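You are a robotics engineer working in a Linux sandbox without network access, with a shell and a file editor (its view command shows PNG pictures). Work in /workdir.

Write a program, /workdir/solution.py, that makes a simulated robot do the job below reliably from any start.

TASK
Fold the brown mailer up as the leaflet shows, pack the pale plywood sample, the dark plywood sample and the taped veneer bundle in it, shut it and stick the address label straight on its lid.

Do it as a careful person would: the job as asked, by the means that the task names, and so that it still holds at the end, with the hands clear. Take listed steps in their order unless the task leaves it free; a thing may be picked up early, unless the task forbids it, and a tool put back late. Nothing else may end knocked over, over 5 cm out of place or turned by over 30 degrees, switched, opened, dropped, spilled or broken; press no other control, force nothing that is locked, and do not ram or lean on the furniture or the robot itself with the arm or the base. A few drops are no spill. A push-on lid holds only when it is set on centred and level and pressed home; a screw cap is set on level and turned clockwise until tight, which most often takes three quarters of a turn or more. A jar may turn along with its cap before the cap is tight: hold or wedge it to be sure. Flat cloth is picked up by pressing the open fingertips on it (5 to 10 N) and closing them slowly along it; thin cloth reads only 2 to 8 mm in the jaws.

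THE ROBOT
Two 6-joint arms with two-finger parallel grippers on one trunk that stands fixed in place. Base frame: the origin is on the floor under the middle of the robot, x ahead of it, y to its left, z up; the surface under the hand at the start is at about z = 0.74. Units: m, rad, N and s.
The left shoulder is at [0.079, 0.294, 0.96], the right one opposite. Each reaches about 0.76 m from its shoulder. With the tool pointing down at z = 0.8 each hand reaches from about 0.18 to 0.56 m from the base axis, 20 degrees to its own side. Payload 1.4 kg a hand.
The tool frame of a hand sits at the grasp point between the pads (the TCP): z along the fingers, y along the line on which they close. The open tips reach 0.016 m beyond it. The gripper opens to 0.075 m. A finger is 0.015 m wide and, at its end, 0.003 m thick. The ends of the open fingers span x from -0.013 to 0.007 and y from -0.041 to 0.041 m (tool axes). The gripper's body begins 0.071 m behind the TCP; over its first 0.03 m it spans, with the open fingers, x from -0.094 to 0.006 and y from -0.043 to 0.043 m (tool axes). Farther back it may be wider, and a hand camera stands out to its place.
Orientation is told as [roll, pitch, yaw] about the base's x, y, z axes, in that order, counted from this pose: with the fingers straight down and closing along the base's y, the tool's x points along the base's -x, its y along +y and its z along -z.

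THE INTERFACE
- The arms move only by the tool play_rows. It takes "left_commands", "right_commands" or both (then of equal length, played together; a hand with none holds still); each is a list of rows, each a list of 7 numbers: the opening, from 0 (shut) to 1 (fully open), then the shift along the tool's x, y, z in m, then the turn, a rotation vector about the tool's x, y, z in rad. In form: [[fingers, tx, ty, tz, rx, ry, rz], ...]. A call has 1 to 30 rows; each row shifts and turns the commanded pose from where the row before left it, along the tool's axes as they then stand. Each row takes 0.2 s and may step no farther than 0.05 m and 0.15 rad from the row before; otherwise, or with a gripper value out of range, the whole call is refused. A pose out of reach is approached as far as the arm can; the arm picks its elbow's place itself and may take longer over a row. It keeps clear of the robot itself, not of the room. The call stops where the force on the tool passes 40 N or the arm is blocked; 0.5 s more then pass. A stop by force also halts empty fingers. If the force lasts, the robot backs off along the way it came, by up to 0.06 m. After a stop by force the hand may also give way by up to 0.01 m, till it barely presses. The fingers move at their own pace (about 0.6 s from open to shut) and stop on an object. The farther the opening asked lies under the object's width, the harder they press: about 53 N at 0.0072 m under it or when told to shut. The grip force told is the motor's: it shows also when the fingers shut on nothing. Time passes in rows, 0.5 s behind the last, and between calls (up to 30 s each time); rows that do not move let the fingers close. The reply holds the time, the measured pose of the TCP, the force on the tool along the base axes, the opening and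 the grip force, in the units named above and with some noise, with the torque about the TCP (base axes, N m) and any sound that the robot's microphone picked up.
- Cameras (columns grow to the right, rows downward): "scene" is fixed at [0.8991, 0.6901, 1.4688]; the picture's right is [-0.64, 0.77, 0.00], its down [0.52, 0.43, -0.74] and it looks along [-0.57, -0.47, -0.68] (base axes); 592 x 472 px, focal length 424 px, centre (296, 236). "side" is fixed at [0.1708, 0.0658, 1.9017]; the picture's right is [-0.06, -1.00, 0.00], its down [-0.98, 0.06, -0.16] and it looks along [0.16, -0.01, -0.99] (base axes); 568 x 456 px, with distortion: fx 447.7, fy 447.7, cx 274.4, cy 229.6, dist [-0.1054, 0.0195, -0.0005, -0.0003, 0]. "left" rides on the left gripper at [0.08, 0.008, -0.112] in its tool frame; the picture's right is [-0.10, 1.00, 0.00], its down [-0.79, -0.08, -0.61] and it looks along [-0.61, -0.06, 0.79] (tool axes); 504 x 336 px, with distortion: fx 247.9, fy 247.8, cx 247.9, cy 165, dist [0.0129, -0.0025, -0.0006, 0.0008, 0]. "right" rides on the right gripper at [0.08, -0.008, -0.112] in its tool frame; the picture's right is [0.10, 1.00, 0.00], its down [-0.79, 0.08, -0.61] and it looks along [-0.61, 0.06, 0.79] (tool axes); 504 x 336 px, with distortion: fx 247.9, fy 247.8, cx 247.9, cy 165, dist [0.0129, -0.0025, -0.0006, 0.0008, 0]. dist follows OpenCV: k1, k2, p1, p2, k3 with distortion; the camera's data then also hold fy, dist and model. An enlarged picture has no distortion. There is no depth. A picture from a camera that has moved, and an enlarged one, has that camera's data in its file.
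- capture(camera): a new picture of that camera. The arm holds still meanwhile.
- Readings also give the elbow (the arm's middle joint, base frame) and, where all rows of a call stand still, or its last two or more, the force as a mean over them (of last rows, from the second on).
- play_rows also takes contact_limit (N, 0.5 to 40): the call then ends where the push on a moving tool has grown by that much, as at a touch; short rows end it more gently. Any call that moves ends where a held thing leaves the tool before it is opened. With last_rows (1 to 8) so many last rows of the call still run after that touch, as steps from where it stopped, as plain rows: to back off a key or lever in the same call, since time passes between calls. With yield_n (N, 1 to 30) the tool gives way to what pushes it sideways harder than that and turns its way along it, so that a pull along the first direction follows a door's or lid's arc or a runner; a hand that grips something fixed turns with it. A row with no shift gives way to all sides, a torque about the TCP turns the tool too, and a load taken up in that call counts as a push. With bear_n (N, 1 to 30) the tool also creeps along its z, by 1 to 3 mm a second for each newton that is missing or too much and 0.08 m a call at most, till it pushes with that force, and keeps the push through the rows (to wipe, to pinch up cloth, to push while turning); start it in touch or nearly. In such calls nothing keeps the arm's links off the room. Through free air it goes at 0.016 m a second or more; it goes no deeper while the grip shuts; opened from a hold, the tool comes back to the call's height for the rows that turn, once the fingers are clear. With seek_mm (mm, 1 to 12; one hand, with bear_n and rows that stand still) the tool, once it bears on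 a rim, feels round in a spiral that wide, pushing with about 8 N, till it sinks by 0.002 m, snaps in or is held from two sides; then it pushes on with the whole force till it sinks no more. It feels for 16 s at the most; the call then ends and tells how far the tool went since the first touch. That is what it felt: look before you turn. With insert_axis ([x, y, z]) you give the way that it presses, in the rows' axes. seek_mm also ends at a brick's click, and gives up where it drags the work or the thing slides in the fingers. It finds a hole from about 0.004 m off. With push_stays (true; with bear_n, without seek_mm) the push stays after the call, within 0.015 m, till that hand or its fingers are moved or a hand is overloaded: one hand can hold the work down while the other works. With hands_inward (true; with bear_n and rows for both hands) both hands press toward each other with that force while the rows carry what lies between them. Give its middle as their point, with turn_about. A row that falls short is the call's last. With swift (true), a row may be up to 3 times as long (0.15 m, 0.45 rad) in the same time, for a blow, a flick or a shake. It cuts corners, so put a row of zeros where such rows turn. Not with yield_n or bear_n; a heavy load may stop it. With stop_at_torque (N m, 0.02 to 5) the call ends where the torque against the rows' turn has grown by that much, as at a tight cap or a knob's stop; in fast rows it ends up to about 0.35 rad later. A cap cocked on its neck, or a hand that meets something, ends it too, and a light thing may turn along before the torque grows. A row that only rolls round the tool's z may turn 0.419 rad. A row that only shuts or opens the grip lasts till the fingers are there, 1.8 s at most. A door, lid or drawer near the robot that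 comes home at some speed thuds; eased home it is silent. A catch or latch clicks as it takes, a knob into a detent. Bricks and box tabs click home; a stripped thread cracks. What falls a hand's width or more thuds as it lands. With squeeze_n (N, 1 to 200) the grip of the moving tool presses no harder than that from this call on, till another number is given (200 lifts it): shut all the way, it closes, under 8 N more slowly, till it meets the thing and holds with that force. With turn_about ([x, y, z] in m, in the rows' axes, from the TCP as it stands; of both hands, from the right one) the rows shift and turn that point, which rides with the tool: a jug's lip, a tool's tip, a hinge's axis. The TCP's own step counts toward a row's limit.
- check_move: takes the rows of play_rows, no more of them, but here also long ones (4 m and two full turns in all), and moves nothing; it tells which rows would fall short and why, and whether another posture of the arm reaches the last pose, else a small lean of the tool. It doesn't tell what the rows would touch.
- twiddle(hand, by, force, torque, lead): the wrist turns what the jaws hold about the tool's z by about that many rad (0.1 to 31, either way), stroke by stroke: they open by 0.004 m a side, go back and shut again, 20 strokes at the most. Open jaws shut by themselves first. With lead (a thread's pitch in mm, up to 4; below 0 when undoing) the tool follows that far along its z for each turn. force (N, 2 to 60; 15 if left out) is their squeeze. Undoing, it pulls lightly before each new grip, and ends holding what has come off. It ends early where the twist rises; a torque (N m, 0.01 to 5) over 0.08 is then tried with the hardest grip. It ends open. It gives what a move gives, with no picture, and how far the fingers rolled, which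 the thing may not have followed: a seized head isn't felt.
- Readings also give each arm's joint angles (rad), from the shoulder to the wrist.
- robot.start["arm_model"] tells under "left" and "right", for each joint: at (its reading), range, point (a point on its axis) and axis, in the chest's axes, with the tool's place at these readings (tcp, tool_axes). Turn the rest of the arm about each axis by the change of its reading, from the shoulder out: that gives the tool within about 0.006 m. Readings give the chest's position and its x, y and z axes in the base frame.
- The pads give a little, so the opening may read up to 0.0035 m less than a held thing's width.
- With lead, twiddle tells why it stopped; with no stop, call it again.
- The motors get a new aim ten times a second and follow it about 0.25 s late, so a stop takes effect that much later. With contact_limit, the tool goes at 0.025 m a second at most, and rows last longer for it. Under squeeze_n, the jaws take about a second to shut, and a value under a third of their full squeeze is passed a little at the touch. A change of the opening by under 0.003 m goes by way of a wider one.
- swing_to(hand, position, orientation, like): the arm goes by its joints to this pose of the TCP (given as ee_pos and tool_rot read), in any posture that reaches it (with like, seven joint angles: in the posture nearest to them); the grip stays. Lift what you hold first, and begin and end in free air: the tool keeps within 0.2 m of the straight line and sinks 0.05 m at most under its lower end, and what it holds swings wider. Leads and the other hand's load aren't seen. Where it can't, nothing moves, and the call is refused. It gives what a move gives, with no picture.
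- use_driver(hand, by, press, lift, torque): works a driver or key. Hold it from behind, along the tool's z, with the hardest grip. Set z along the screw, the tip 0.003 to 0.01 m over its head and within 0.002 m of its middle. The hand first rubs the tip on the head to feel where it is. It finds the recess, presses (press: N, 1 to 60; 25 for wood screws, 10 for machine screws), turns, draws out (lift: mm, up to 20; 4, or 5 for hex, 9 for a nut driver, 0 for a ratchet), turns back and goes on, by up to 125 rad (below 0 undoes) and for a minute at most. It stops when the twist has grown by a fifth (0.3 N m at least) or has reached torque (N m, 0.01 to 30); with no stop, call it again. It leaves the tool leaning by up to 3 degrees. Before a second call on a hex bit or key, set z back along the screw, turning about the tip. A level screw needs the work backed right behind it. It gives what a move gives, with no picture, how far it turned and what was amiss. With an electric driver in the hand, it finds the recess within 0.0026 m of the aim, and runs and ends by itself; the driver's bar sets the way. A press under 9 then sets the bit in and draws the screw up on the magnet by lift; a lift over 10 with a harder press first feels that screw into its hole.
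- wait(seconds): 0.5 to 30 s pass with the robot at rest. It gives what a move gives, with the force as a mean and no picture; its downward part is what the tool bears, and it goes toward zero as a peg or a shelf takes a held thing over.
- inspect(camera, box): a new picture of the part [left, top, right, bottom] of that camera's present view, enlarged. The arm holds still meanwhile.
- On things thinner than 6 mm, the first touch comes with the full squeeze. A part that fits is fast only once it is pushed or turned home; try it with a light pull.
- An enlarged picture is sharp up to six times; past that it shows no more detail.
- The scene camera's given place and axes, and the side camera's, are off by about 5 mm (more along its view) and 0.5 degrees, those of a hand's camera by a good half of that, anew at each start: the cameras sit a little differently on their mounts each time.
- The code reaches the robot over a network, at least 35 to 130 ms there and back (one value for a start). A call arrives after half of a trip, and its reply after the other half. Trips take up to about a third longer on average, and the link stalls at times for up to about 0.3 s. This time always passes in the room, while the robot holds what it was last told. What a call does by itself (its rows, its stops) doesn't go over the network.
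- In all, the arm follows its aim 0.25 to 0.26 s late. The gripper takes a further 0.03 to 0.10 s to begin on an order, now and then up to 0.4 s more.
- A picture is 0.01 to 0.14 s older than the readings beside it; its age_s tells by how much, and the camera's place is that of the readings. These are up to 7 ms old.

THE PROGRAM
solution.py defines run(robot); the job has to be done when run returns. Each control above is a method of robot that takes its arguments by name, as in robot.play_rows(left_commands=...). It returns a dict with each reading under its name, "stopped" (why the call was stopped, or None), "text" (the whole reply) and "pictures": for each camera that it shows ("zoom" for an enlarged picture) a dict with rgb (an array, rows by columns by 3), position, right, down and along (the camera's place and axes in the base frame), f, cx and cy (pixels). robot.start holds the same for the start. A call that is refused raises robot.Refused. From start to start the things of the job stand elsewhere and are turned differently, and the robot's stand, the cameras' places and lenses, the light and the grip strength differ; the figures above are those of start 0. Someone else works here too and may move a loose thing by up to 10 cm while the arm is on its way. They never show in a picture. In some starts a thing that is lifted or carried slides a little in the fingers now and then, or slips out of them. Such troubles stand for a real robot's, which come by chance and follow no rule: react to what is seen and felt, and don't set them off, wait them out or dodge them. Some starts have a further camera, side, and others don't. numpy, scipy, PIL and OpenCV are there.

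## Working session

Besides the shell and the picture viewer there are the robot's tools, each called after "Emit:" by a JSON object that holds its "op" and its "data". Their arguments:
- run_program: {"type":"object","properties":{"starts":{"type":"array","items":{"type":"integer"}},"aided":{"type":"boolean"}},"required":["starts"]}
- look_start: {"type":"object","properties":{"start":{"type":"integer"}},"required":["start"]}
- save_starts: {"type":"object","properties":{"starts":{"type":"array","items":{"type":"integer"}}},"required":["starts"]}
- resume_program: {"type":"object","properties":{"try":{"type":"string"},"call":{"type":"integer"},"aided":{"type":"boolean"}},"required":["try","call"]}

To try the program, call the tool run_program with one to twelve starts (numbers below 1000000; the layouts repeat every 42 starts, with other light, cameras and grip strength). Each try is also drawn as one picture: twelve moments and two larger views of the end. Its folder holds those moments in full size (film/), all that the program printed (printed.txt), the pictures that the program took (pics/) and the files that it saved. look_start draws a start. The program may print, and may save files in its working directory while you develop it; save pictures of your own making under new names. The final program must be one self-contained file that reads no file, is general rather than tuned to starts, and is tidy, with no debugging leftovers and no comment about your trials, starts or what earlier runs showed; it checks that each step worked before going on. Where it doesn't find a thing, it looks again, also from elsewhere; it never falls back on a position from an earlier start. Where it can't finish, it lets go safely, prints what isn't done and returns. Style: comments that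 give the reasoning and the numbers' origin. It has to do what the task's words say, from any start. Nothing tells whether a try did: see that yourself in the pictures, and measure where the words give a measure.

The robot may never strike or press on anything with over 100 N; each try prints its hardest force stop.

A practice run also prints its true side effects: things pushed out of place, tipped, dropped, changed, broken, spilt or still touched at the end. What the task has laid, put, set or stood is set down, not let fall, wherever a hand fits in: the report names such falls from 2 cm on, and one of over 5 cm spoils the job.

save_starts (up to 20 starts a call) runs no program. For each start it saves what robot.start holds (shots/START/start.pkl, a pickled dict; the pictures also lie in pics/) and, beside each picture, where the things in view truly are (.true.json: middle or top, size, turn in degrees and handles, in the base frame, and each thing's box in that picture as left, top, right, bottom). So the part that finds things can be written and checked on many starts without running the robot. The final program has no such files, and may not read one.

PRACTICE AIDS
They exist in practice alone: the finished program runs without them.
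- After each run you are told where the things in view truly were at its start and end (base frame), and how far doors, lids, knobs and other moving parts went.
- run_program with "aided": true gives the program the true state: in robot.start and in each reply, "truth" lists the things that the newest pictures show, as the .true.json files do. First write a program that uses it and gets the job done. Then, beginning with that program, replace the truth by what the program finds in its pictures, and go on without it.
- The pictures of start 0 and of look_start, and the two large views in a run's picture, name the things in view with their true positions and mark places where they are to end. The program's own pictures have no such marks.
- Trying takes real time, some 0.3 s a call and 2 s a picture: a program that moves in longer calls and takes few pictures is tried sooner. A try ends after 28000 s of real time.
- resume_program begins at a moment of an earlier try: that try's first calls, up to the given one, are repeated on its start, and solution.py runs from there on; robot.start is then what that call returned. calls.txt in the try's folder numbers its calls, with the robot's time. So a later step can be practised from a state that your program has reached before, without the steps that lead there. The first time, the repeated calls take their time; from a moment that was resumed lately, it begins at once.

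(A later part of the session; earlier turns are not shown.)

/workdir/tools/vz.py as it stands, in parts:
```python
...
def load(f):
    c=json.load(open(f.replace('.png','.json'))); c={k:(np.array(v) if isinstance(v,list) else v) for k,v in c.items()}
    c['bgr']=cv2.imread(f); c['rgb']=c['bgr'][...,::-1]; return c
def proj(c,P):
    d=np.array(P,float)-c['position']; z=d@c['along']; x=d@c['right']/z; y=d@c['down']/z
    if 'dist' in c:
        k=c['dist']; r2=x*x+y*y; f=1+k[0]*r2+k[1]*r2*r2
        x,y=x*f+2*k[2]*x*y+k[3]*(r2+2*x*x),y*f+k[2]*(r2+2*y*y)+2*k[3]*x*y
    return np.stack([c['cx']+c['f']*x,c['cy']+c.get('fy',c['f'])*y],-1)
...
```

```bash
cd /workdir; ls runs; cat runs/007*/printed.txt; python3 tools/vz.py 007 "" : 3 568
```

```text
004_start0
005_start6
006_start0
007_start0
007_start4
007_start8
left err [-0.4 -0.3  0.7] [ 0.293  -0.2969  0.0577] [-1.8, -2.3, -1.4] None 3.0
right err [-2.5  0.7  1.1] [-0.4115 -0.0365  0.0566] [-1.1, 2.6, -1.6] None 3.0
left err [-1.7  2.5  0.9] [-0.0622  0.1174  0.1632] [-4.0, 2.3, -1.6] None 6.7
left err [ 0.5 -1.4  7.4] [0.3066 0.9688 0.111 ] [-0.6, 0.4, 2.2] None 8.9
POSE [0.5205, -0.0014, 1.0072] [2.648, -1.213, 2.963] 0.075 10.3 8.245049238204956 [0.545, 0.579, 0.0, 2.192, -1.518, 1.426, -0.127]
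left err [1.9 0.2 9.3] [-43.0971  38.0559 -18.918 ] [-0.4, 0.4, 1.5] None 12.3
POSE [0.5219, 0.0001, 1.0093] [2.03, -0.82, -2.622] 0.075 13.7 13.568256139755249 [0.593, 0.599, 0.0, 2.192, -1.529, 1.466, -0.663]
left err [-1.3 -2.9  3.1] [-42.5757  38.5717 -18.374 ] [-3.2, 1.1, 2.1] None 17.3
POSE [0.5187, -0.003, 1.0031] [-1.946, -0.665, 1.108] 0.0001 18.8 19.63356351852417 [0.447, 0.653, 0.0, 2.14, -1.524, 1.328, 0.946]
left err [ 2.1 -1.5  7.4] [-43.0787  38.5973 -18.7787] [0.0, 0.8, 1.7] None 22.1
POSE [0.5221, -0.0015, 1.0073] [2.021, -0.827, -2.615] 0.0001 23.5 25.29759931564331 [0.595, 0.599, 0.0, 2.189, -1.517, 1.468, -0.66]
left err [-0.7 -0.9  0.3] [ 0.0826 -0.1507  0.1719] [-2.5, -3.0, -1.6] None 3.0
right err [ 1.8  0.2 -1.6] [-0.3615 -0.0627 -0.3443] [-2.0, 2.9, -1.6] None 3.0
left err [-3.   2.5  1.4] [-0.3525  0.3297  0.3092] [-4.2, 2.7, -1.7] None 6.5
left err [-0.1 -1.2  6.8] [1.4474 2.6895 0.4504] [-1.0, 0.4, 1.2] None 8.9
POSE [0.52, -0.0011, 1.0067] [2.705, -1.22, 2.911] 0.0748 10.3 8.255532264709473 [0.546, 0.581, 0.0, 2.196, -1.525, 1.433, -0.108]
left err [1.5 0.2 6.9] [-41.4297  39.501  -19.5781] [-0.1, 0.5, 0.9] None 12.0
POSE [0.5214, -0.0001, 1.0067] [2.03, -0.837, -2.62] 0.0748 13.4 14.139013528823853 [0.595, 0.6, 0.0, 2.194, -1.525, 1.475, -0.648]
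left err [ 1.  -1.5  4.9] [-41.3725  39.4564 -19.2916] [-2.0, 0.3, 1.8] None 16.5
POSE [0.5211, -0.0015, 1.005] [-1.949, -0.646, 1.112] 0.0 17.8 20.264915943145752 [0.443, 0.656, 0.0, 2.133, -1.527, 1.332, 0.965]
left err [ 2.9 -0.3  8.3] [-41.8659  39.2302 -19.8961] [-0.5, 1.1, 1.6] None 21.0
POSE [0.5229, -0.0004, 1.0083] [2.045, -0.838, -2.632] 0.0 22.3 26.071679830551147 [0.595, 0.606, 0.0, 2.187, -1.534, 1.475, -0.644]
left err [-1.6  0.8  1.6] [ 0.449  -0.3418  0.2302] [-3.0, -2.4, -2.1] None 2.6
right err [-1.7  1.7 -0.6] [ 0.0551  0.1005 -0.2292] [-0.9, 2.8, -1.4] None 2.6
left err [-1.2  2.6  1.5] [-0.3233  0.1664  0.3747] [-3.5, 2.9, -2.0] None 6.2
left err [-0.4 -1.   5.5] [-0.4256  0.0791  0.2417] [-0.8, 0.0, 1.2] None 8.6
POSE [0.5196, -0.0009, 1.0054] [2.351, -1.136, -3.038] 0.0752 9.9 8.630147695541382 [0.545, 0.579, 0.0, 2.197, -1.511, 1.389, -0.262]
left err [ 0.7 -0.1  6.4] [-45.0359  41.4812 -18.5869] [0.2, 0.6, 0.6] None 11.5
POSE [0.5207, -0.0002, 1.0064] [1.977, -0.749, -2.599] 0.0752 12.9 13.635560750961304 [0.586, 0.602, 0.0, 2.199, -1.527, 1.421, -0.733]
left err [-0.3 -0.8  2. ] [-44.4157  41.8208 -18.1922] [-2.9, 0.3, 1.3] None 16.1
POSE [0.5197, -0.0007, 1.0022] [-1.958, -0.747, 1.101] 0.0 17.4 19.058164358139038 [0.431, 0.641, 0.0, 2.135, -1.497, 1.274, 0.873]
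left err [1.8 0.2 7.4] [-45.0345  41.6612 -18.78  ] [-0.4, 0.4, 1.5] None 20.6
POSE [0.5218, 0.0002, 1.0073] [1.977, -0.751, -2.601] 0.0 22.0 24.200550079345703 [0.581, 0.602, 0.0, 2.194, -1.522, 1.415, -0.73]
12
```

View /workdir/view/s.png

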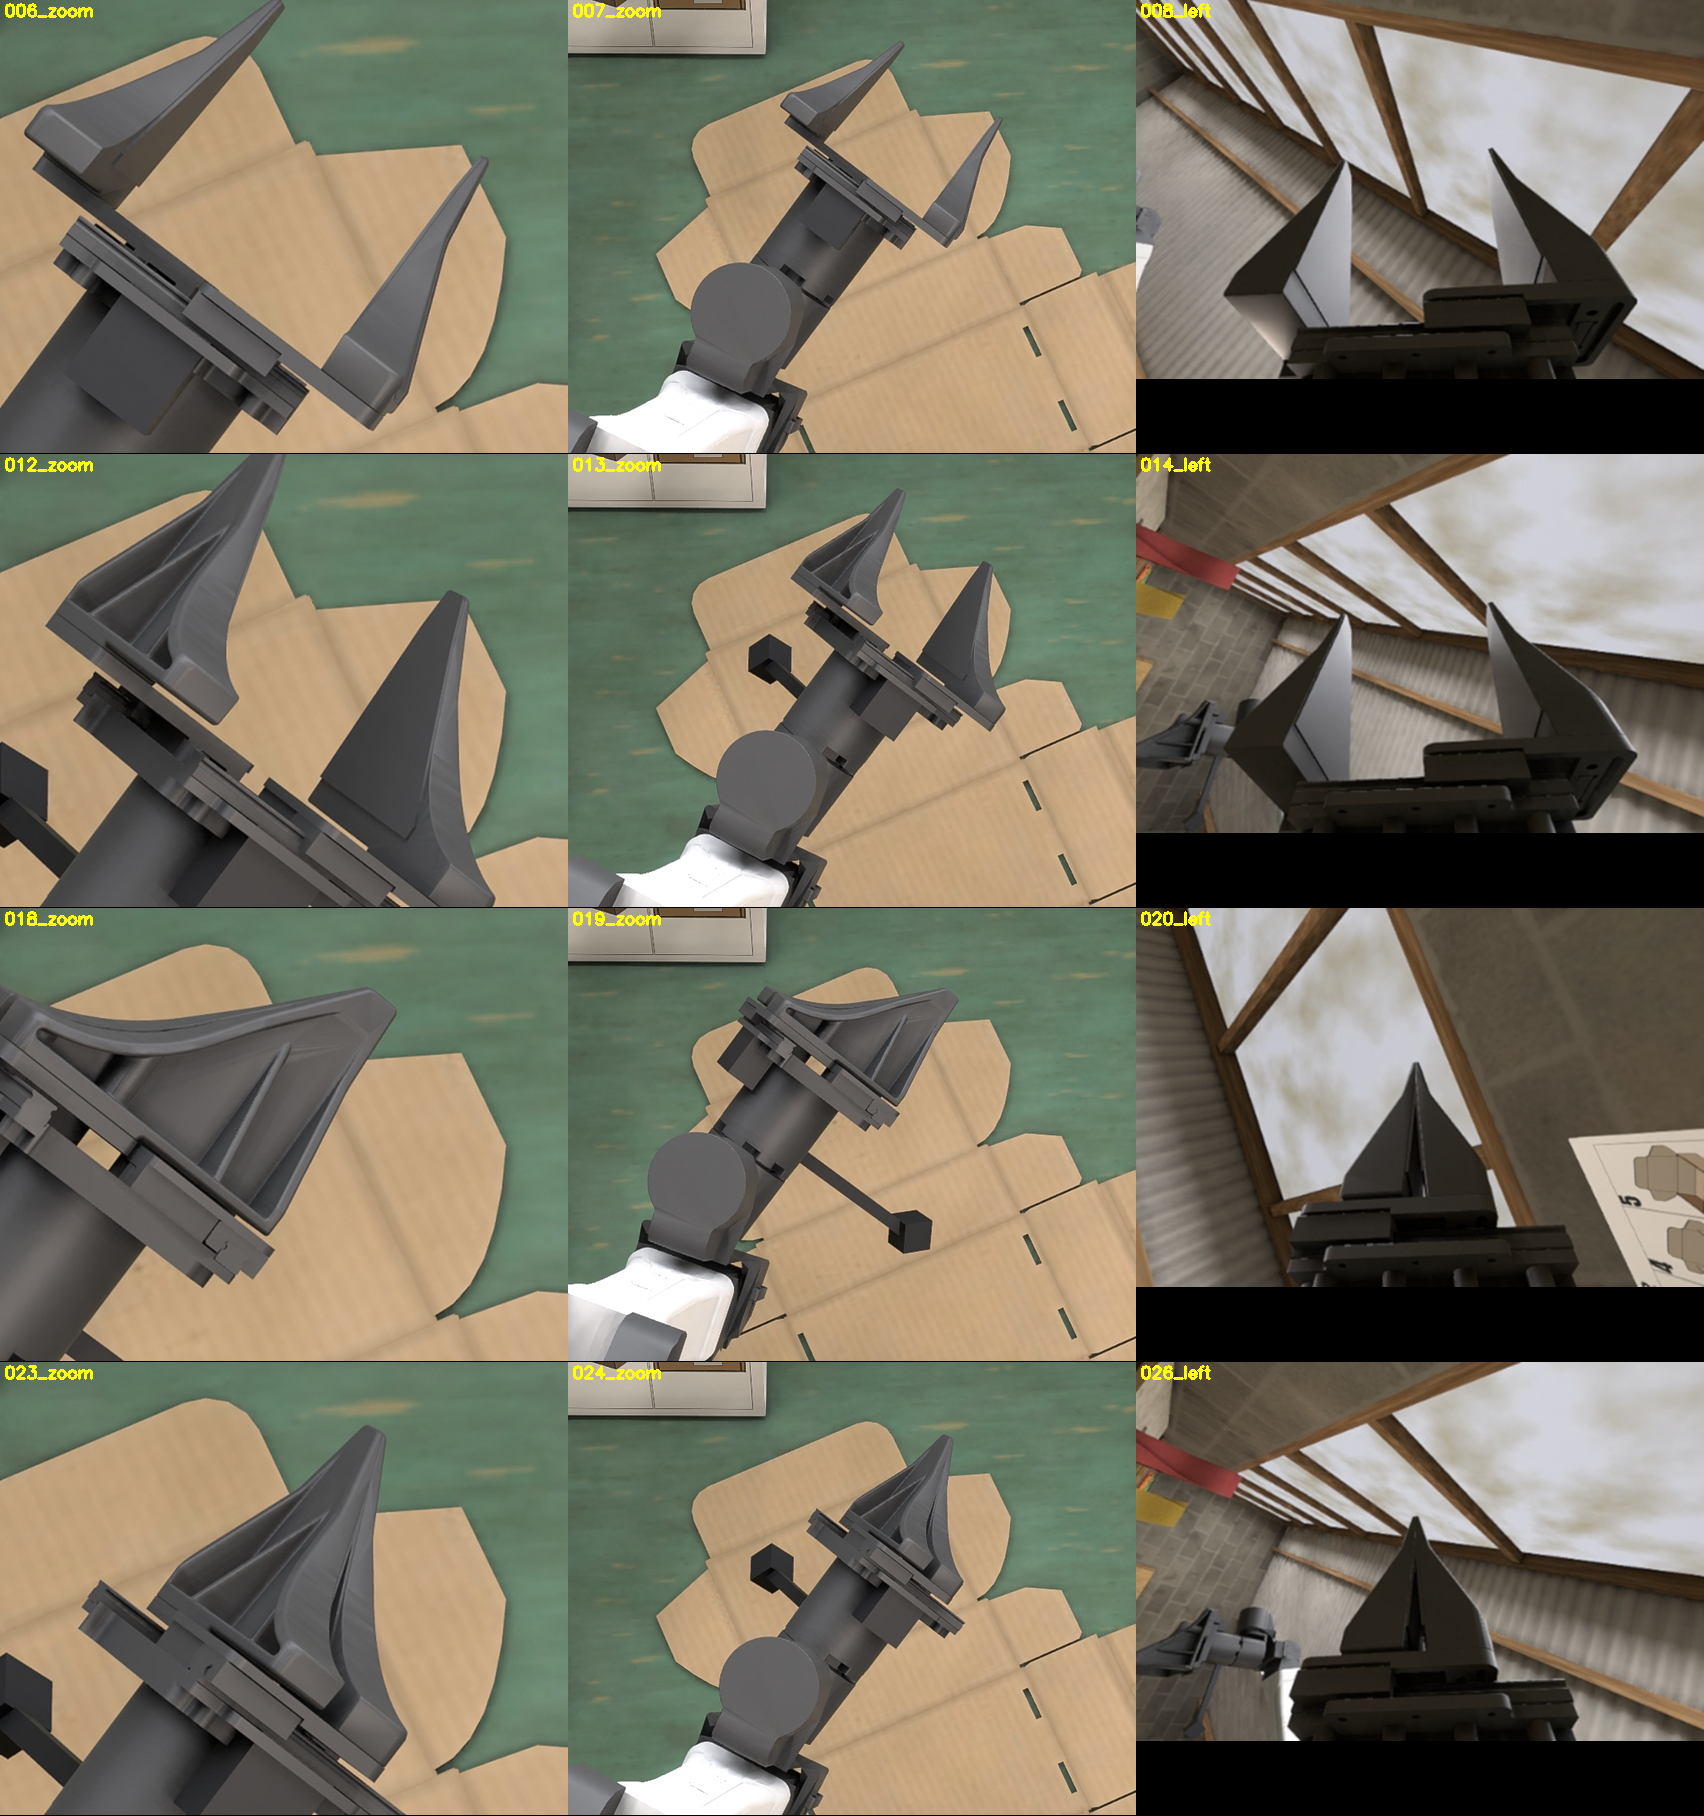

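```bash
cd /workdir; python3 - <<'E'
import sys; sys.path.insert(0,'tools')
from vz import *
from scipy.spatial.transform import Rotation as Rot
R0=np.diag([-1.,1.,-1.])
def rpy(r,p,y): return Rot.from_euler('xyz',[r,p,y]).as_matrix()@R0
def rect(f,p,R,axis,off):
    c=load(f); A,Z=np.meshgrid(np.arange(-0.12,0.11,0.00033),np.arange(0.03,-0.2,-0.00033))
    T=np.stack([A,0*A+off,Z],-1) if axis==0 else np.stack([0*A+off,A,Z],-1)
    u=proj(c,T@R.T+p).astype(np.float32); im=cv2.remap(c['bgr'],u[...,0]-.5,u[...,1]-.5,cv2.INTER_CUBIC)
    im=np.clip(im*1.5,0,255).astype(np.uint8)
    for a in range(-120,111,20):
        x=int((a+120)/0.33); cv2.line(im,(x,0),(x,700),(0,255,255),1); cv2.putText(im,str(a),(x+2,12),0,0.4,(0,0,255),1)
    for z in range(20,-200,-20):
        y=int((30-z)/0.33); cv2.line(im,(0,y),(700,y),(0,255,255),1); cv2.putText(im,str(z),(2,y-2),0,0.4,(0,0,255),1)
    v=R.T@(c['position']-p); print(v/np.linalg.norm(v))
    return im
a=rect('runs/007_start0/pics/019_zoom.png',np.array([0.5187, -0.003, 1.0031]),rpy(-1.946, -0.665, 1.108),0,0)
b=rect('runs/007_start0/pics/007_zoom.png',np.array([0.5205, -0.0014, 1.0072]),rpy(2.648, -1.213, 2.963),1,-0.03)
cv2.imwrite('view/s.png',np.hstack([a,b]))
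E
```

```text
[-0.49760405 -0.86651705 -0.0392226 ]
[-0.99976985 -0.00630437 -0.02050608]
```

View /workdir/view/s.png

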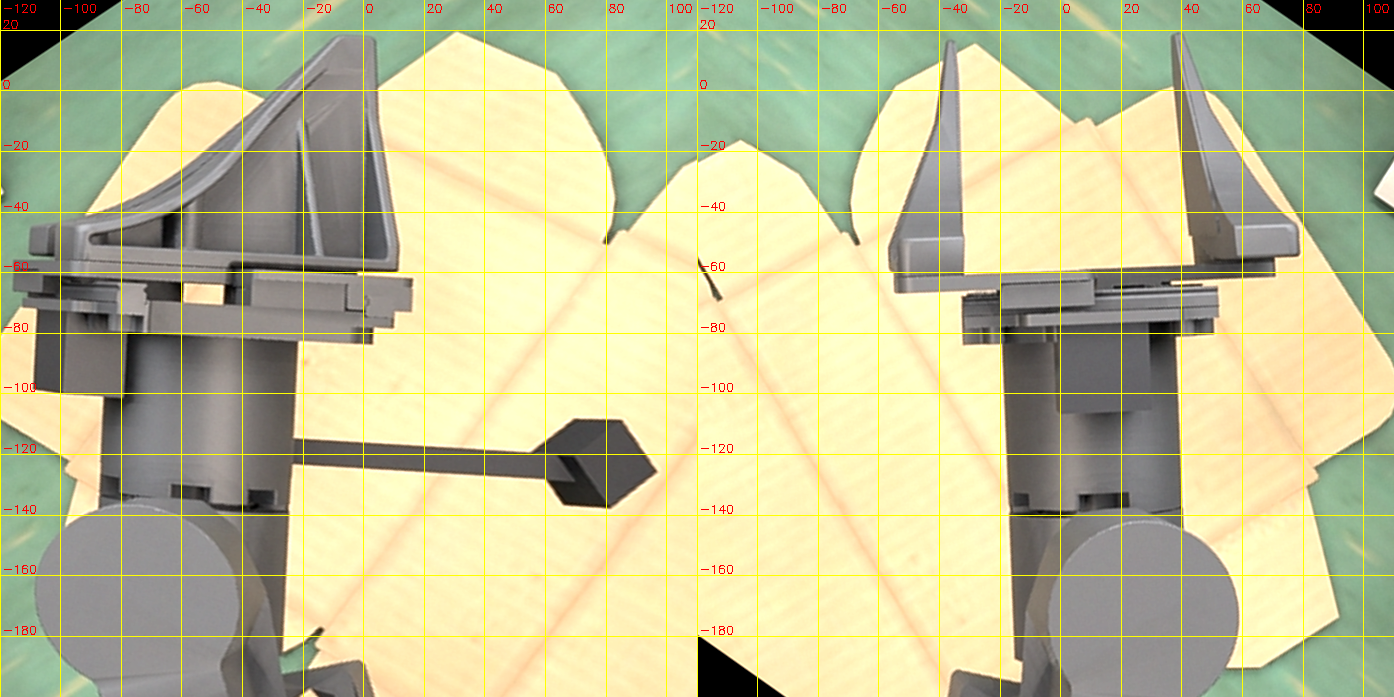

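```bash
cd /workdir
cat > src/dev.py <<'E'
import numpy as np, cv2, time
from scipy.spatial.transform import Rotation as Rot
np.set_printoptions(precision=3,suppress=True,linewidth=200)
R0=np.diag([-1.,1.,-1.]); A=np.array; rad=np.radians
LOG=open('log.txt','w')
def log(*a): print(*a,file=LOG,flush=True)
def rpy(r,p,y): return Rot.from_euler('xyz',[r,p,y]).as_matrix()@R0
def unit(v): v=A(v,float); return v/np.linalg.norm(v)
def rot(ax,deg): return Rot.from_rotvec(unit(ax)*rad(deg)).as_matrix()
def frame(z,x):
    z=unit(z); x=unit(A(x,float)-z*(z@A(x,float))); return np.stack([x,np.cross(z,x),z],1)
TIP=A([-0.003,0,0.016])
def proj(c,P):
    d=A(P)-c['position']; z=d@c['along']; x=d@c['right']/z; y=d@c['down']/z
    if 'dist' in c:
        k=c['dist']; r2=x*x+y*y; f=1+k[0]*r2+k[1]*r2*r2; x,y=x*f,y*f
    return A([c['cx']+c['f']*x,c['cy']+c['f']*y]),z
class B:
    def __init__(s,robot):
        s.r=robot; s.last=robot.start; s.ang={}; s.th={}
        s.cmd={h:s.pose(h)+(min(1,s.last[h+'_opening']/0.075),) for h in('left','right')}
        s.cams=dict(robot.start['pictures']); s.truth()
    def truth(s):
        for t in s.last.get('truth',[]):
            s.th[t['name']]=t
        s.ang={''.join(w[0] for w in t['name'].split()[2:]):t['now'] for t in s.last.get('truth',[]) if 'now' in t}
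    def box(s):
        m=s.th['brown mailer']; s.c=A(m['centre'][:2]+[0.74]); s.M=rot([0,0,1],m['yaw'])
    def W(s,p): return s.c+s.M@(A(p,float)/1000)
    def pose(s,h): return A(s.last[h+'_ee_pos']),rpy(*s.last[h+'_tool_rot'])
    def tip(s,h,pt=TIP):
        p,R=s.pose(h); return s.M.T@(p+R@pt-s.c)*1000
    def go(s,v=40,tag='',hold=0,pt=TIP,**k):
        """per hand a list of (tip in box mm, R in box axes, grip)"""
        T={h:k.pop(h) for h in('left','right') if h in k}
        T={h:(w if isinstance(w,list) else [w]) for h,w in T.items()}
        m=max(len(w) for w in T.values()); P={h:[] for h in T}; cur={h:s.cmd[h] for h in T}
        for i in range(m):
            n=1; tg={}
            for h,w in T.items():
                t,R,g=w[min(i,len(w)-1)]; R=s.M@R; t=s.W(t); tg[h]=(t,R,g); p0,Rc,_=cur[h]
                n=max(n,int(np.ceil(np.linalg.norm(t-p0-Rc@pt)*1000/v-1e-6)),int(np.ceil(Rot.from_matrix(Rc.T@R).magnitude()/0.14)))
            for h,(t,R,g) in tg.items():
                p0,Rc,g0=cur[h]; rv=Rot.from_matrix(Rc.T@R).as_rotvec(); t0=p0+Rc@pt
                for j in range(1,n+1):
                    Q=Rc@Rot.from_rotvec(rv*j/n).as_matrix(); P[h].append((t0+(t-t0)*j/n-Q@pt,Q,g0+(g-g0)*j/n))
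                cur[h]=P[h][-1]
        for h in P: P[h]+=[P[h][-1]]*hold
        N=len(next(iter(P.values())))
        for a in range(0,N,30):
            kw={}
            for h in P:
                rows=[]
                for p,Q,g in P[h][a:a+30]:
                    p0,Rc,_=s.cmd[h]; rows.append([float(np.clip(g,0,1))]+list(Rc.T@(p-p0))+list(Rot.from_matrix(Rc.T@Q).as_rotvec())); s.cmd[h]=(p,Q,g)
                kw[h+'_commands']=rows
            s.last=s.r.play_rows(**kw,**k); s.truth()
            extra=[l for l in s.last['text'].split('\n') if not l.startswith(('t:','left_','right_','chest','left joints','right joints'))]
            if extra: log('   !!',extra)
        s.show(tag,T,pt)
    def show(s,tag='',T=('left','right'),pt=TIP):
        o=f"{tag} t={s.last['t']}"
        for h in T:
            p,Q,g=s.cmd[h]; c=s.M.T@(p+Q@pt-s.c)*1000
            o+=f" {h[0].upper()} {s.tip(h,pt).round(1)} d{(s.tip(h,pt)-c).round(1)} F{(s.M.T@s.last[h+'_force']).round(1)} o{s.last[h+'_opening']*1000:.1f}"
        if 'brown mailer' in s.th:
            m=s.th['brown mailer']; o+=f" box{(s.M.T@(A(m['centre'])-s.c)*1000).round(0)}{m['yaw']:.0f}/{m['tilt']}"
        log(o,' '.join(f'{k}={v:.0f}' for k,v in sorted(s.ang.items()) if abs(v)>0.5))
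    def zoom(s,cam,p,w=0.3):
        if cam not in s.cams: s.cams.update(s.r.capture(camera=cam)['pictures'])
        c=s.cams[cam]; u,z=proj(c,s.W(p)); h=w*c['f']/z/2; H,Wd=c['rgb'].shape[:2]
        return s.r.inspect(camera=cam,box=[max(0,int(u[0]-h)),max(0,int(u[1]-h*.8)),min(Wd,int(u[0]+h)),min(H,int(u[1]+h*.8))])
def down(az,tilt=0,taz=0):
    """fingers down, camera side toward azimuth az (box axes, deg); then the tip is swung by tilt toward azimuth taz"""
    R=frame([0,0,-1],[np.cos(rad(az)),np.sin(rad(az)),0])
    return rot([np.sin(rad(taz)),-np.cos(rad(taz)),0],tilt)@R
E
cat > src/x1.py <<'E'
def run(robot):
    b=B(robot); b.box()
    L=down(-135); 
    b.go(left=([-50,0,60],L,0),right=([40,-150,80],down(0,35,90),0),tag='above')
    Rr=down(0,35,90)
    for z in (15,6,2,-2,-6,-10):
        b.go(left=([-50,-20,z],L,0),right=([40,-140,max(z,-4)],Rr,0),v=8,tag=f'z{z}')
    b.zoom('scene',[0,-100,20],0.3)
    for y in (-132,-126,-120,-114):
        b.go(right=([40,y,-3],Rr,0),v=3,tag=f'y{y}')
    b.zoom('scene',[40,-120,10],0.15)
    for a in (5,10,15,20,30,45,60,75,90):
        r=54
        b.go(right=([40,-61.5-r*np.cos(rad(a)),r*np.sin(rad(a))],Rr,0),v=4,tag=f'a{a}')
        if a in(10,30,60,90): b.zoom('scene',[40,-100,20],0.2)
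    b.go(right=([40,-150,70],Rr,0),v=10,tag='back')
    for i in range(3): b.last=robot.wait(seconds=3); b.truth(); b.show()
E
cat src/dev.py src/x1.py > solution.py
```

```text
(no output)
```

Emit:
{"op": "run_program", "data": {"starts": [35], "aided": true}}

```text
start 35: the program ran to its end; ended at 39 s after 30 calls; force stops 0; side effects: sample box is still touched; picture: runs/008_start35/film.png
truly, at the start (base frame, m): brown mailer middle [0.456, -0.053, 0.741], turned -78.0 degrees; pale plywood sample middle [0.347, 0.272, 0.749], turned 39.0 degrees; brown mailer inside top [0.46, -0.052, 0.743], turned -78.0 degrees; dark plywood sample middle [0.585, 0.223, 0.749], turned -144.0 degrees; taped veneer bundle middle [0.402, -0.358, 0.749], turned -40.0 degrees; address label middle [0.566, -0.344, 0.815], turned -60.0 degrees; brown mailer right front ear middle [0.394, -0.196, 0.741], turned to -0.0 degrees (shut 90.0, open 0.0); brown mailer front wall middle [0.366, -0.072, 0.741], turned to 0.0 degrees (shut 90.0, open 0.0); brown mailer right outer wall middle [0.485, -0.184, 0.741], turned to 0.0 degrees (shut 90.0, open 0.0); brown mailer right wall top middle [0.492, -0.219, 0.741], turned to 0.0 degrees (shut 90.0, open 0.0); brown mailer right inner wall middle [0.5, -0.252, 0.741], turned to 0.0 degrees (shut 90.0, open 0.0); brown mailer left front ear middle [0.34, 0.053, 0.741], turned to -0.0 degrees (shut 90.0, open 0.0); brown mailer right back ear middle [0.573, -0.158, 0.741], turned to 0.0 degrees (shut 90.0, open 0.0); brown mailer back wall middle [0.547, -0.033, 0.741], turned to -0.0 degrees (shut 90.0, open 0.0); brown mailer left wall top middle [0.42, 0.114, 0.741], turned to 0.0 degrees (shut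 90.0, open 0.0); brown mailer left inner wall middle [0.413, 0.147, 0.741], turned to 0.0 degrees (shut 90.0, open 0.0)
truly, at the end (base frame, m): brown mailer middle [0.456, -0.053, 0.741], turned -78.0 degrees; pale plywood sample middle [0.347, 0.272, 0.749], turned 39.0 degrees; brown mailer inside top [0.46, -0.052, 0.743], turned -78.0 degrees; dark plywood sample middle [0.585, 0.223, 0.749], turned -144.0 degrees; taped veneer bundle middle [0.402, -0.358, 0.749], turned -40.0 degrees; address label middle [0.566, -0.344, 0.815], turned -60.0 degrees; brown mailer front wall middle [0.366, -0.072, 0.741], turned to 0.0 degrees (shut 90.0, open 0.0); brown mailer left outer wall middle [0.428, 0.079, 0.741], turned to 0.0 degrees (shut 90.0, open 0.0); brown mailer left front ear middle [0.34, 0.053, 0.741], turned to 0.0 degrees (shut 90.0, open 0.0); brown mailer left wall top middle [0.42, 0.113, 0.742], turned to -0.0 degrees (shut 90.0, open 0.0); brown mailer back wall middle [0.547, -0.033, 0.741], turned to -0.0 degrees (shut 90.0, open 0.0); brown mailer left back ear middle [0.519, 0.091, 0.741], turned to 0.0 degrees (shut 90.0, open 0.0); brown mailer right front ear middle [0.394, -0.196, 0.742], turned to 0.0 degrees (shut 90.0, open 0.0); brown mailer left inner wall middle [0.413, 0.147, 0.742], turned to -0.0 degrees (shut 90.0, open 0.0); brown mailer right outer wall middle [0.485, -0.184, 0.742], turned to 0.0 degrees (shut 90.0, open 0.0); brown mailer right back ear middle [0.573, -0.158, 0.742], turned to -0.0 degrees (shut 90.0, open 0.0)
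truly, parts that move: brown mailer right front ear turns from 90 (shut) to 0 (open) degrees: -0 at the start, -0 to -0 on the way, 0 at the end; brown mailer front wall turns from 90 (shut) to 0 (open) degrees: 0 at the start, 0 to 0 on the way, 0 at the end; brown mailer right outer wall turns from 90 (shut) to 0 (open) degrees: 0 at the start, 0 to 0 on the way, 0 at the end; brown mailer right wall top turns from 90 (shut) to 0 (open) degrees: 0 at the start, 0 to 0 on the way, -0 at the end; brown mailer right inner wall turns from 90 (shut) to 0 (open) degrees: 0 at the start, 0 to 0 on the way, 0 at the end; brown mailer left front ear turns from 90 (shut) to 0 (open) degrees: -0 at the start, -0 to -0 on the way, 0 at the end; brown mailer right back ear turns from 90 (shut) to 0 (open) degrees: 0 at the start, 0 to 0 on the way, -0 at the end; brown mailer back wall turns from 90 (shut) to 0 (open) degrees: -0 at the start, -0 to -0 on the way, -0 at the end
```

```bash
cd /workdir; d=$(ls -d runs/* | tail -1); ls $d; cat $d/log.txt; python3 tools/vz.py 008 "" : 3 500
```

```text
calls.txt
film
film.png
log.txt
pics
printed.txt
solution.py
   !! ['left hand out of reach, approached as far as the arm can: row 14 (row 14: joint 4 at its end (1 is at the shoulder); short by 0.006 m and 0.017 rad)']
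above t=3.4 L [-53.3  -6.7  68.1] d[-3.3 -6.7  8.1] F[-1.2  0.8  0.1] o0.0 R [  39.4 -150.7   78.8] d[-0.6 -0.7 -1.2] F[-1.2  1.5  0.2] o0.0 box[0. 0. 1.]-78/0 
z15 t=5.8 L [-56.4 -24.1  11.5] d[-6.4 -4.1 -3.5] F[ 1.6  1.3 -0.5] o0.0 R [  38.6 -138.8   18.3] d[-1.4  1.2  3.3] F[-0.4 -0.5  2.3] o0.0 box[0. 0. 1.]-78/0 
z6 t=6.8 L [-53.8 -22.2   9.4] d[-3.8 -2.2  3.4] F[ 1.4  0.8 -0.1] o0.0 R [  38.9 -139.6    8.3] d[-1.1  0.4  2.3] F[-0.1  0.8  0.8] o0.0 box[0. 0. 1.]-78/0 
z2 t=7.6 L [-52.8 -21.6   8.5] d[-2.8 -1.6  6.5] F[0.9 2.2 0.9] o0.0 R [  39.2 -139.4    3. ] d[-0.8  0.6  1. ] F[-1.9 -0.7  0.5] o0.0 box[0. 0. 1.]-78/0 
z-2 t=8.3 L [-52.  -21.2   6.7] d[-2.  -1.2  8.7] F[-0.5  0.8 -0.6] o0.0 R [  39.1 -138.8   -0.8] d[-0.9  1.2  1.2] F[-0.1 -0.5  2. ] o0.0 box[0. 0. 1.]-78/0 
z-6 t=9.2 L [-51.7 -20.2   6.2] d[-1.7 -0.2 12.2] F[2.3 1.9 3.7] o0.0 R [  39.5 -139.4   -2.6] d[-0.5  0.6  1.4] F[-0.7 -0.6  1.7] o0.0 box[0. 0. 1.]-78/0 
z-10 t=10.1 L [-51.5 -20.3   6. ] d[-1.5 -0.3 16. ] F[3.1 2.6 3.3] o0.0 R [  39.5 -139.4   -2.7] d[-0.5  0.6  1.3] F[ 0.3 -0.6  1. ] o0.0 box[0. 0. 1.]-78/0 
y-132 t=11.4 R [  41.1 -132.    -2. ] d[1.1 0.  1. ] F[ 0.3 -1.4  1.1] o0.0 box[0. 0. 1.]-78/0 
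y-126 t=12.4 R [  40.3 -126.4   -1.8] d[ 0.3 -0.4  1.2] F[-0.2 -1.8  0.8] o0.0 box[0. 0. 1.]-78/0 
y-120 t=13.4 R [  40.3 -119.1   -1.1] d[0.3 0.9 1.9] F[ 1.3 -0.9  0.4] o0.0 box[0. 0. 1.]-78/0 
y-114 t=14.3 R [  39.6 -113.5   -0.4] d[-0.4  0.5  2.6] F[ 0.9 -1.4  0.8] o0.0 box[0. 0. 1.]-78/0 
a5 t=15.4 R [  41.8 -116.     1.4] d[ 1.8 -0.7 -3.4] F[ 0.3  0.1 -0.8] o0.0 box[0. 0. 1.]-78/0 
a10 t=16.4 R [  41.7 -116.     4.9] d[ 1.7 -1.3 -4.4] F[ 0.3 -0.7 -1.2] o0.0 box[0. 0. 1.]-78/0 
a15 t=17.5 R [  42.3 -115.9    9.9] d[ 2.3 -2.2 -4.1] F[ 0.1 -1.4 -1.6] o0.0 box[0. 0. 1.]-78/0 
a20 t=18.5 R [  41.7 -114.    14.2] d[ 1.7 -1.8 -4.2] F[-0.9  0.3 -1.3] o0.0 box[0. 0. 1.]-78/0 
a30 t=19.6 R [  41.9 -111.3   23.3] d[ 1.9 -3.  -3.7] F[-0.4  0.1 -1.7] o0.0 box[0. 0. 1.]-78/0 
a45 t=21.1 R [  41.4 -102.6   34.1] d[ 1.4 -2.9 -4.1] F[-0.5 -0.2 -1.3] o0.0 box[0. 0. 1.]-78/0 
a60 t=22.5 R [ 42.6 -91.   42.7] d[ 2.6 -2.5 -4. ] F[ 0.1 -1.  -0.8] o0.0 box[0. 0. 1.]-78/0 
a75 t=24.0 R [ 40.4 -76.7  51.3] d[ 0.4 -1.2 -0.9] F[-0.1 -1.2 -0.3] o0.0 box[0. 0. 1.]-78/0 
a90 t=25.4 R [ 40.6 -62.   55.5] d[ 0.6 -0.5  1.5] F[ 0.6 -2.3 -0.5] o0.0 box[0. 0. 1.]-78/0 
back t=27.9 R [  38.4 -147.    68.7] d[-1.6  3.  -1.3] F[-0.   0.8 -0.9] o0.0 box[0. 0. 1.]-78/0 
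 t=31.4 L [-51.3 -20.8   5.7] d[-1.3 -0.8 15.7] F[0.2 1.1 3.4] o0.0 R [  38.4 -147.1   68.6] d[-1.6  2.9 -1.4] F[ 0.3  1.8 -0.8] o0.0 box[0. 0. 1.]-78/0 
 t=35.0 L [-51.3 -20.8   5.7] d[-1.3 -0.8 15.7] F[0.7 0.9 2.9] o0.0 R [  38.5 -147.2   68.6] d[-1.5  2.8 -1.4] F[-0.6  0.6 -1.1] o0.0 box[0. 0. 1.]-78/0 
 t=38.6 L [-51.3 -20.8   5.8] d[-1.3 -0.8 15.8] F[-0.4  1.1  4.2] o0.0 R [  38.6 -147.5   68.6] d[-1.4  2.5 -1.4] F[-0.5  0.6 -0.4] o0.0 box[0. 0. 1.]-78/0 
6
```

View /workdir/view/s.png

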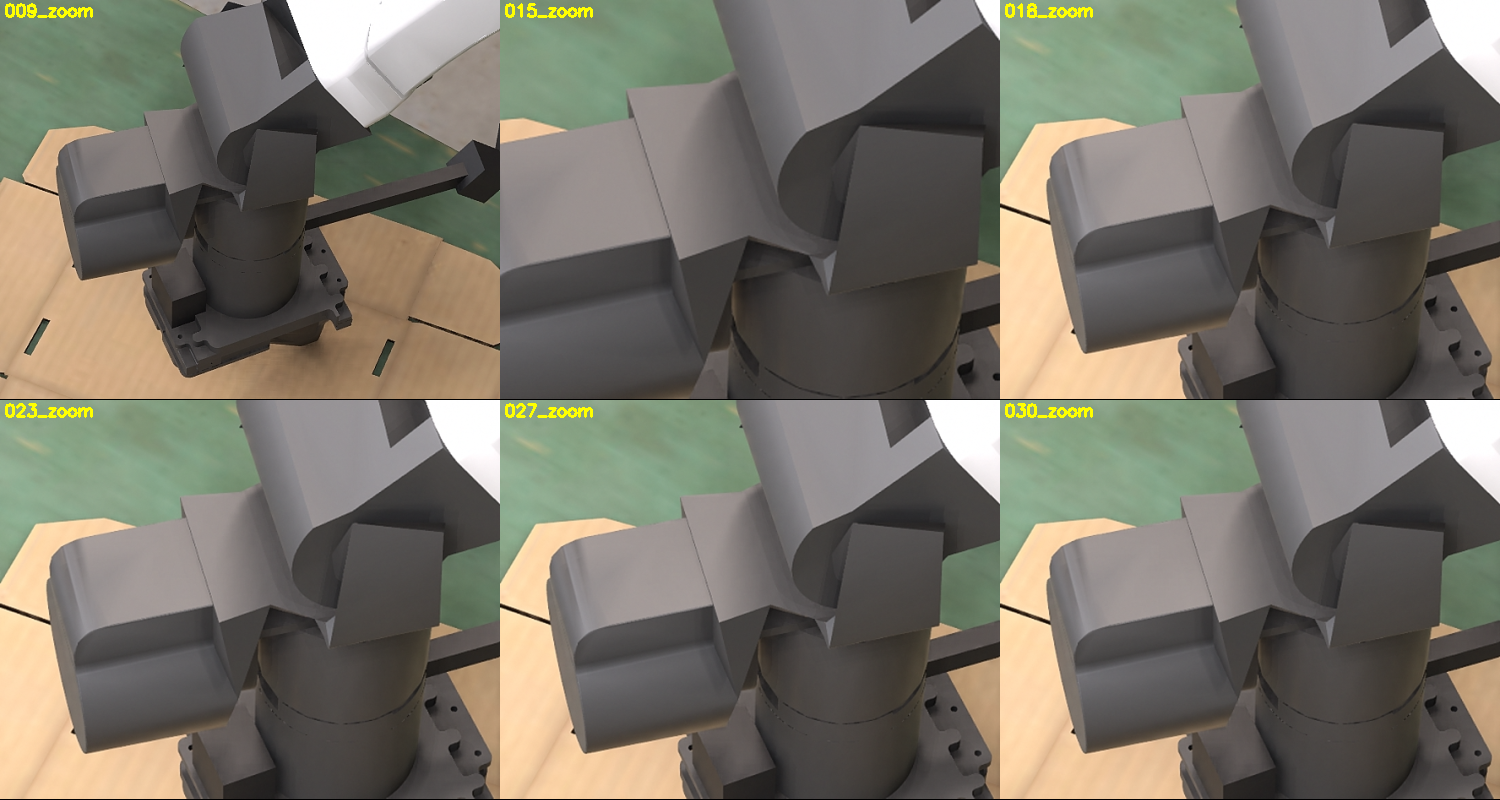

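```bash
cd /workdir; cat > src/kin.py <<'E'
class Kin:
    """forward and inverse kinematics from robot.start['arm_model']"""
    def __init__(s,m,chest):
        u=[i for i,(a,b) in enumerate(m['range']) if b>a]; s.u=u
        s.at=A(m['at'])[u]; s.lim=A(m['range'])[u]; s.pt=A(m['point'])[u]+chest; s.ax=A([unit(m['axis'][i]) for i in u])
        s.p0=A(m['tcp'])+chest; s.R0=Rot.from_matrix(A(m['tool_axes']).T).as_matrix()
        s.K=[np.cross(np.eye(3),a) for a in s.ax]; s.K2=[k@k for k in s.K]
    def fk(s,q):
        R=np.eye(3); t=np.zeros(3); P=np.empty((6,3)); X=np.empty((6,3))
        for i in range(6):
            P[i]=R@s.pt[i]+t; X[i]=R@s.ax[i]; d=q[i]-s.at[i]
            R=R@(np.eye(3)+np.sin(d)*s.K[i]+(1-np.cos(d))*s.K2[i]); t=P[i]-R@s.pt[i]
        return R@s.p0+t,R@s.R0,P,X
    def ik(s,p,R,q=None,n=30):
        q=(s.at if q is None else q).copy()
        for it in range(n):
            a,Q,P,X=s.fk(q); e=np.r_[p-a,0.2*cv2.Rodrigues(R@Q.T)[0].ravel()]
            if e@e<1e-8: break
            J=np.vstack([np.cross(X,a-P).T,0.2*X.T]); d=J.T@np.linalg.solve(J@J.T+1e-4*np.eye(6),e)
            q=np.clip(q+d*min(1,0.5/np.abs(d).max()),s.lim[:,0],s.lim[:,1])
        return q,np.linalg.norm(e)
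    def margin(s,q): return np.minimum(q-s.lim[:,0],s.lim[:,1]-q)
E
cat > tools/off.py <<'E'
import pickle,os,sys
os.chdir('/tmp')
exec(open('/workdir/src/dev.py').read()); exec(open('/workdir/src/kin.py').read())
os.chdir('/workdir')
st=pickle.load(open('/workdir/shots/0/start.pkl','rb'))
K={h:Kin(st['arm_model'][h],A([0,0,0.96])) for h in('left','right')}
E
python3 - <<'E'
exec(open('tools/off.py').read())
k=K['left']
p,R,P,X=k.fk(A([-0.716, 0.37, 1.381, 1.389, 1.569, -0.215])); print(p,Rot.from_matrix(R@R0.T).as_euler('xyz'))
print(np.linalg.norm(np.diff(k.pt,axis=0),axis=1))
# reach along the ray, tip on table, camera side toward base or away, tilt outward
for az in (180,90,0):
  for tilt in (-60,-45,-30,-15,0,15,30,45,60,75):
    ok=[]
    for z in (0.745,0.81,0.9):
      o=[]
      for r in np.arange(0.1,0.85,0.01):
        R=down(az,tilt,0); t=A([0.06+r,0.3,z]); q0=k.at.copy(); q0[0]=0; q0[5]=rad(az-180)*0.6
        q,e=k.ik(t-R@TIP,R,q0,60)
        if e<1e-3 and k.margin(q).min()>0.05: o.append(r)
      ok.append((round(min(o),2),round(max(o),2)) if o else None)
    print(az,tilt,[None if o is None else (float(o[0]),float(o[1])) for o in ok])
E
```

```text
[0.299 0.52  0.981] [-0.001 -0.002  0.501]
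[0.046 0.264 0.252 0.084 0.053]
180 -60 [(0.1, 0.18), (0.1, 0.16), None]
180 -45 [(0.1, 0.26), (0.1, 0.23), (0.1, 0.12)]
180 -30 [(0.1, 0.34), (0.1, 0.31), (0.1, 0.21)]
180 -15 [(0.1, 0.42), (0.1, 0.4), (0.1, 0.33)]
180 0 [(0.1, 0.49), (0.1, 0.48), (0.1, 0.44)]
180 15 [(0.14, 0.56), (0.1, 0.55), (0.1, 0.52)]
180 30 [(0.21, 0.62), (0.15, 0.62), (0.1, 0.59)]
180 45 [(0.27, 0.68), (0.25, 0.68), (0.13, 0.66)]
180 60 [(0.35, 0.73), (0.32, 0.73), (0.2, 0.72)]
180 75 [(0.5, 0.76), (0.44, 0.77), (0.35, 0.77)]
90 -60 [(0.1, 0.19), (0.1, 0.15), None]
90 -45 [(0.1, 0.27), (0.1, 0.23), None]
90 -30 [(0.1, 0.37), (0.1, 0.33), (0.1, 0.2)]
90 -15 [(0.1, 0.46), (0.1, 0.43), (0.1, 0.35)]
90 0 [(0.11, 0.53), (0.1, 0.52), (0.1, 0.47)]
90 15 [(0.18, 0.6), (0.1, 0.59), (0.1, 0.56)]
90 30 [(0.24, 0.66), (0.21, 0.65), (0.1, 0.63)]
90 45 [(0.29, 0.71), (0.29, 0.71), (0.13, 0.7)]
90 60 [(0.1, 0.75), (0.1, 0.75), (0.1, 0.75)]
90 75 [(0.1, 0.76), (0.1, 0.77), (0.1, 0.78)]
0 -60 [None, None, None]
0 -45 [None, None, None]
0 -30 [None, None, None]
0 -15 [None, None, None]
0 0 [None, None, None]
0 15 [None, None, None]
0 30 [None, None, None]
0 45 [None, None, None]
0 60 [None, None, None]
0 75 [None, None, None]
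```

```bash
cd /workdir; cat > src/x1.py <<'E'
def run(robot):
    b=B(robot); b.box()
    L=down(180,25,0); Rr=down(-20,40,100)
    b.go(right=([60,-145,120],down(-20),0),left=([-70,0,100],L,0),tag='above')
    b.go(right=([60,-145,30],Rr,0),left=([-60,-10,30],L,0),tag='above')
    for z in (5,-5,-10,-15):
        b.go(left=([-60,-10,z],L,0),right=([60,-145,z],Rr,0),v=8,tag=f'z{z}')
    z0=b.tip('right')[2]
    b.zoom('scene',[0,-100,20],0.3); robot.capture(camera='right')
    for y in (-132,-126,-120,-114,-108):
        b.go(right=([60,y,z0-6],Rr,0),v=3,tag=f'y{y}')
    b.zoom('scene',[60,-120,10],0.15); robot.capture(camera='right')
    for a in (0,5,10,15,20,30,45,60,75,90):
        r=48
        b.go(right=([60,-61.5-r*np.cos(rad(a)),z0+r*np.sin(rad(a))],Rr,0),v=4,tag=f'a{a}')
        if a in(10,30,60,90): b.zoom('scene',[60,-100,20],0.2); robot.capture(camera='right')
    b.go(right=([60,-150,70],Rr,0),v=10,tag='back')
    for i in range(3): b.last=robot.wait(seconds=3); b.truth(); b.show()
E
cat src/dev.py src/x1.py > solution.py
cat > tools/last.sh <<'E'
#!/bin/bash
# last.sh [pattern slice cols w] : log and pictures of the newest run
cd /workdir; d=$(ls -d runs/* | tail -1); n=$(basename $d); echo $n; cat $d/log.txt; python3 tools/vz.py $n "${1}" "${2:-:}" "${3:-4}" "${4:-400}"
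E
chmod +x tools/last.sh
```

```text
(no output)
```

Emit:
{"op": "run_program", "data": {"starts": [11], "aided": true}}

```text
start 11: the program ran to its end; ended at 43 s after 38 calls; force stops 0; side effects: none; picture: runs/009_start11/film.png
truly, at the start (base frame, m): brown mailer middle [0.336, -0.01, 0.741], turned -92.0 degrees; pale plywood sample middle [0.466, 0.264, 0.749], turned -44.0 degrees; brown mailer inside top [0.34, -0.01, 0.743], turned -92.0 degrees; dark plywood sample middle [0.421, 0.385, 0.749], turned 136.0 degrees; taped veneer bundle middle [0.285, -0.457, 0.749], turned -121.0 degrees; address label middle [0.626, -0.303, 0.815], turned -61.0 degrees; brown mailer left outer wall middle [0.34, 0.125, 0.741], turned to 0.0 degrees (shut 90.0, open 0.0); brown mailer left wall top middle [0.341, 0.16, 0.741], turned to 0.0 degrees (shut 90.0, open 0.0); brown mailer left front ear middle [0.248, 0.12, 0.741], turned to -0.0 degrees (shut 90.0, open 0.0); brown mailer left inner wall middle [0.343, 0.194, 0.741], turned to 0.0 degrees (shut 90.0, open 0.0); brown mailer left back ear middle [0.432, 0.114, 0.741], turned to 0.0 degrees (shut 90.0, open 0.0); brown mailer front wall middle [0.243, -0.007, 0.741], turned to 0.0 degrees (shut 90.0, open 0.0); brown mailer back wall middle [0.429, -0.013, 0.741], turned to -0.0 degrees (shut 90.0, open 0.0); brown mailer left lid wing middle [0.525, 0.099, 0.741], turned to 0.0 degrees (shut 90.0, open 0.0); brown mailer lid middle [0.52, -0.016, 0.741], turned to -0.0 degrees (shut 90.0, open 0.0); brown mailer right front ear middle [0.24, -0.134, 0.741], turned to -0.0 degrees (shut 90.0, open 0.0)
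truly, at the end (base frame, m): brown mailer middle [0.336, -0.01, 0.741], turned -92.0 degrees; pale plywood sample middle [0.466, 0.264, 0.749], turned -44.0 degrees; brown mailer inside top [0.34, -0.01, 0.743], turned -92.0 degrees; dark plywood sample middle [0.421, 0.385, 0.749], turned 136.0 degrees; taped veneer bundle middle [0.285, -0.457, 0.749], turned -121.0 degrees; address label middle [0.626, -0.303, 0.815], turned -61.0 degrees; brown mailer left outer wall middle [0.34, 0.125, 0.741], turned to 0.0 degrees (shut 90.0, open 0.0); brown mailer left wall top middle [0.341, 0.16, 0.741], turned to 0.0 degrees (shut 90.0, open 0.0); brown mailer left front ear middle [0.248, 0.12, 0.741], turned to -0.0 degrees (shut 90.0, open 0.0); brown mailer left back ear middle [0.432, 0.114, 0.741], turned to 0.0 degrees (shut 90.0, open 0.0); brown mailer front wall middle [0.243, -0.007, 0.741], turned to 0.0 degrees (shut 90.0, open 0.0); brown mailer back wall middle [0.429, -0.013, 0.741], turned to -0.0 degrees (shut 90.0, open 0.0); brown mailer left inner wall middle [0.343, 0.194, 0.741], turned to 0.0 degrees (shut 90.0, open 0.0); brown mailer right front ear middle [0.24, -0.134, 0.741], turned to -0.0 degrees (shut 90.0, open 0.0); brown mailer left lid wing middle [0.525, 0.099, 0.741], turned to 0.0 degrees (shut 90.0, open 0.0); brown mailer lid middle [0.52, -0.016, 0.741], turned to -0.0 degrees (shut 90.0, open 0.0)
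truly, parts that move: brown mailer left outer wall turns from 90 (shut) to 0 (open) degrees: 0 at the start, 0 to 0 on the way, 0 at the end; brown mailer left wall top turns from 90 (shut) to 0 (open) degrees: 0 at the start, 0 to 0 on the way, 0 at the end; brown mailer left front ear turns from 90 (shut) to 0 (open) degrees: -0 at the start, -0 to -0 on the way, -0 at the end; brown mailer left inner wall turns from 90 (shut) to 0 (open) degrees: 0 at the start, 0 to 0 on the way, 0 at the end; brown mailer left back ear turns from 90 (shut) to 0 (open) degrees: 0 at the start, 0 to 0 on the way, 0 at the end; brown mailer front wall turns from 90 (shut) to 0 (open) degrees: 0 at the start, 0 to 0 on the way, 0 at the end; brown mailer back wall turns from 90 (shut) to 0 (open) degrees: -0 at the start, -0 to -0 on the way, -0 at the end; brown mailer left lid wing turns from 90 (shut) to 0 (open) degrees: 0 at the start, 0 to 0 on the way, 0 at the end
```

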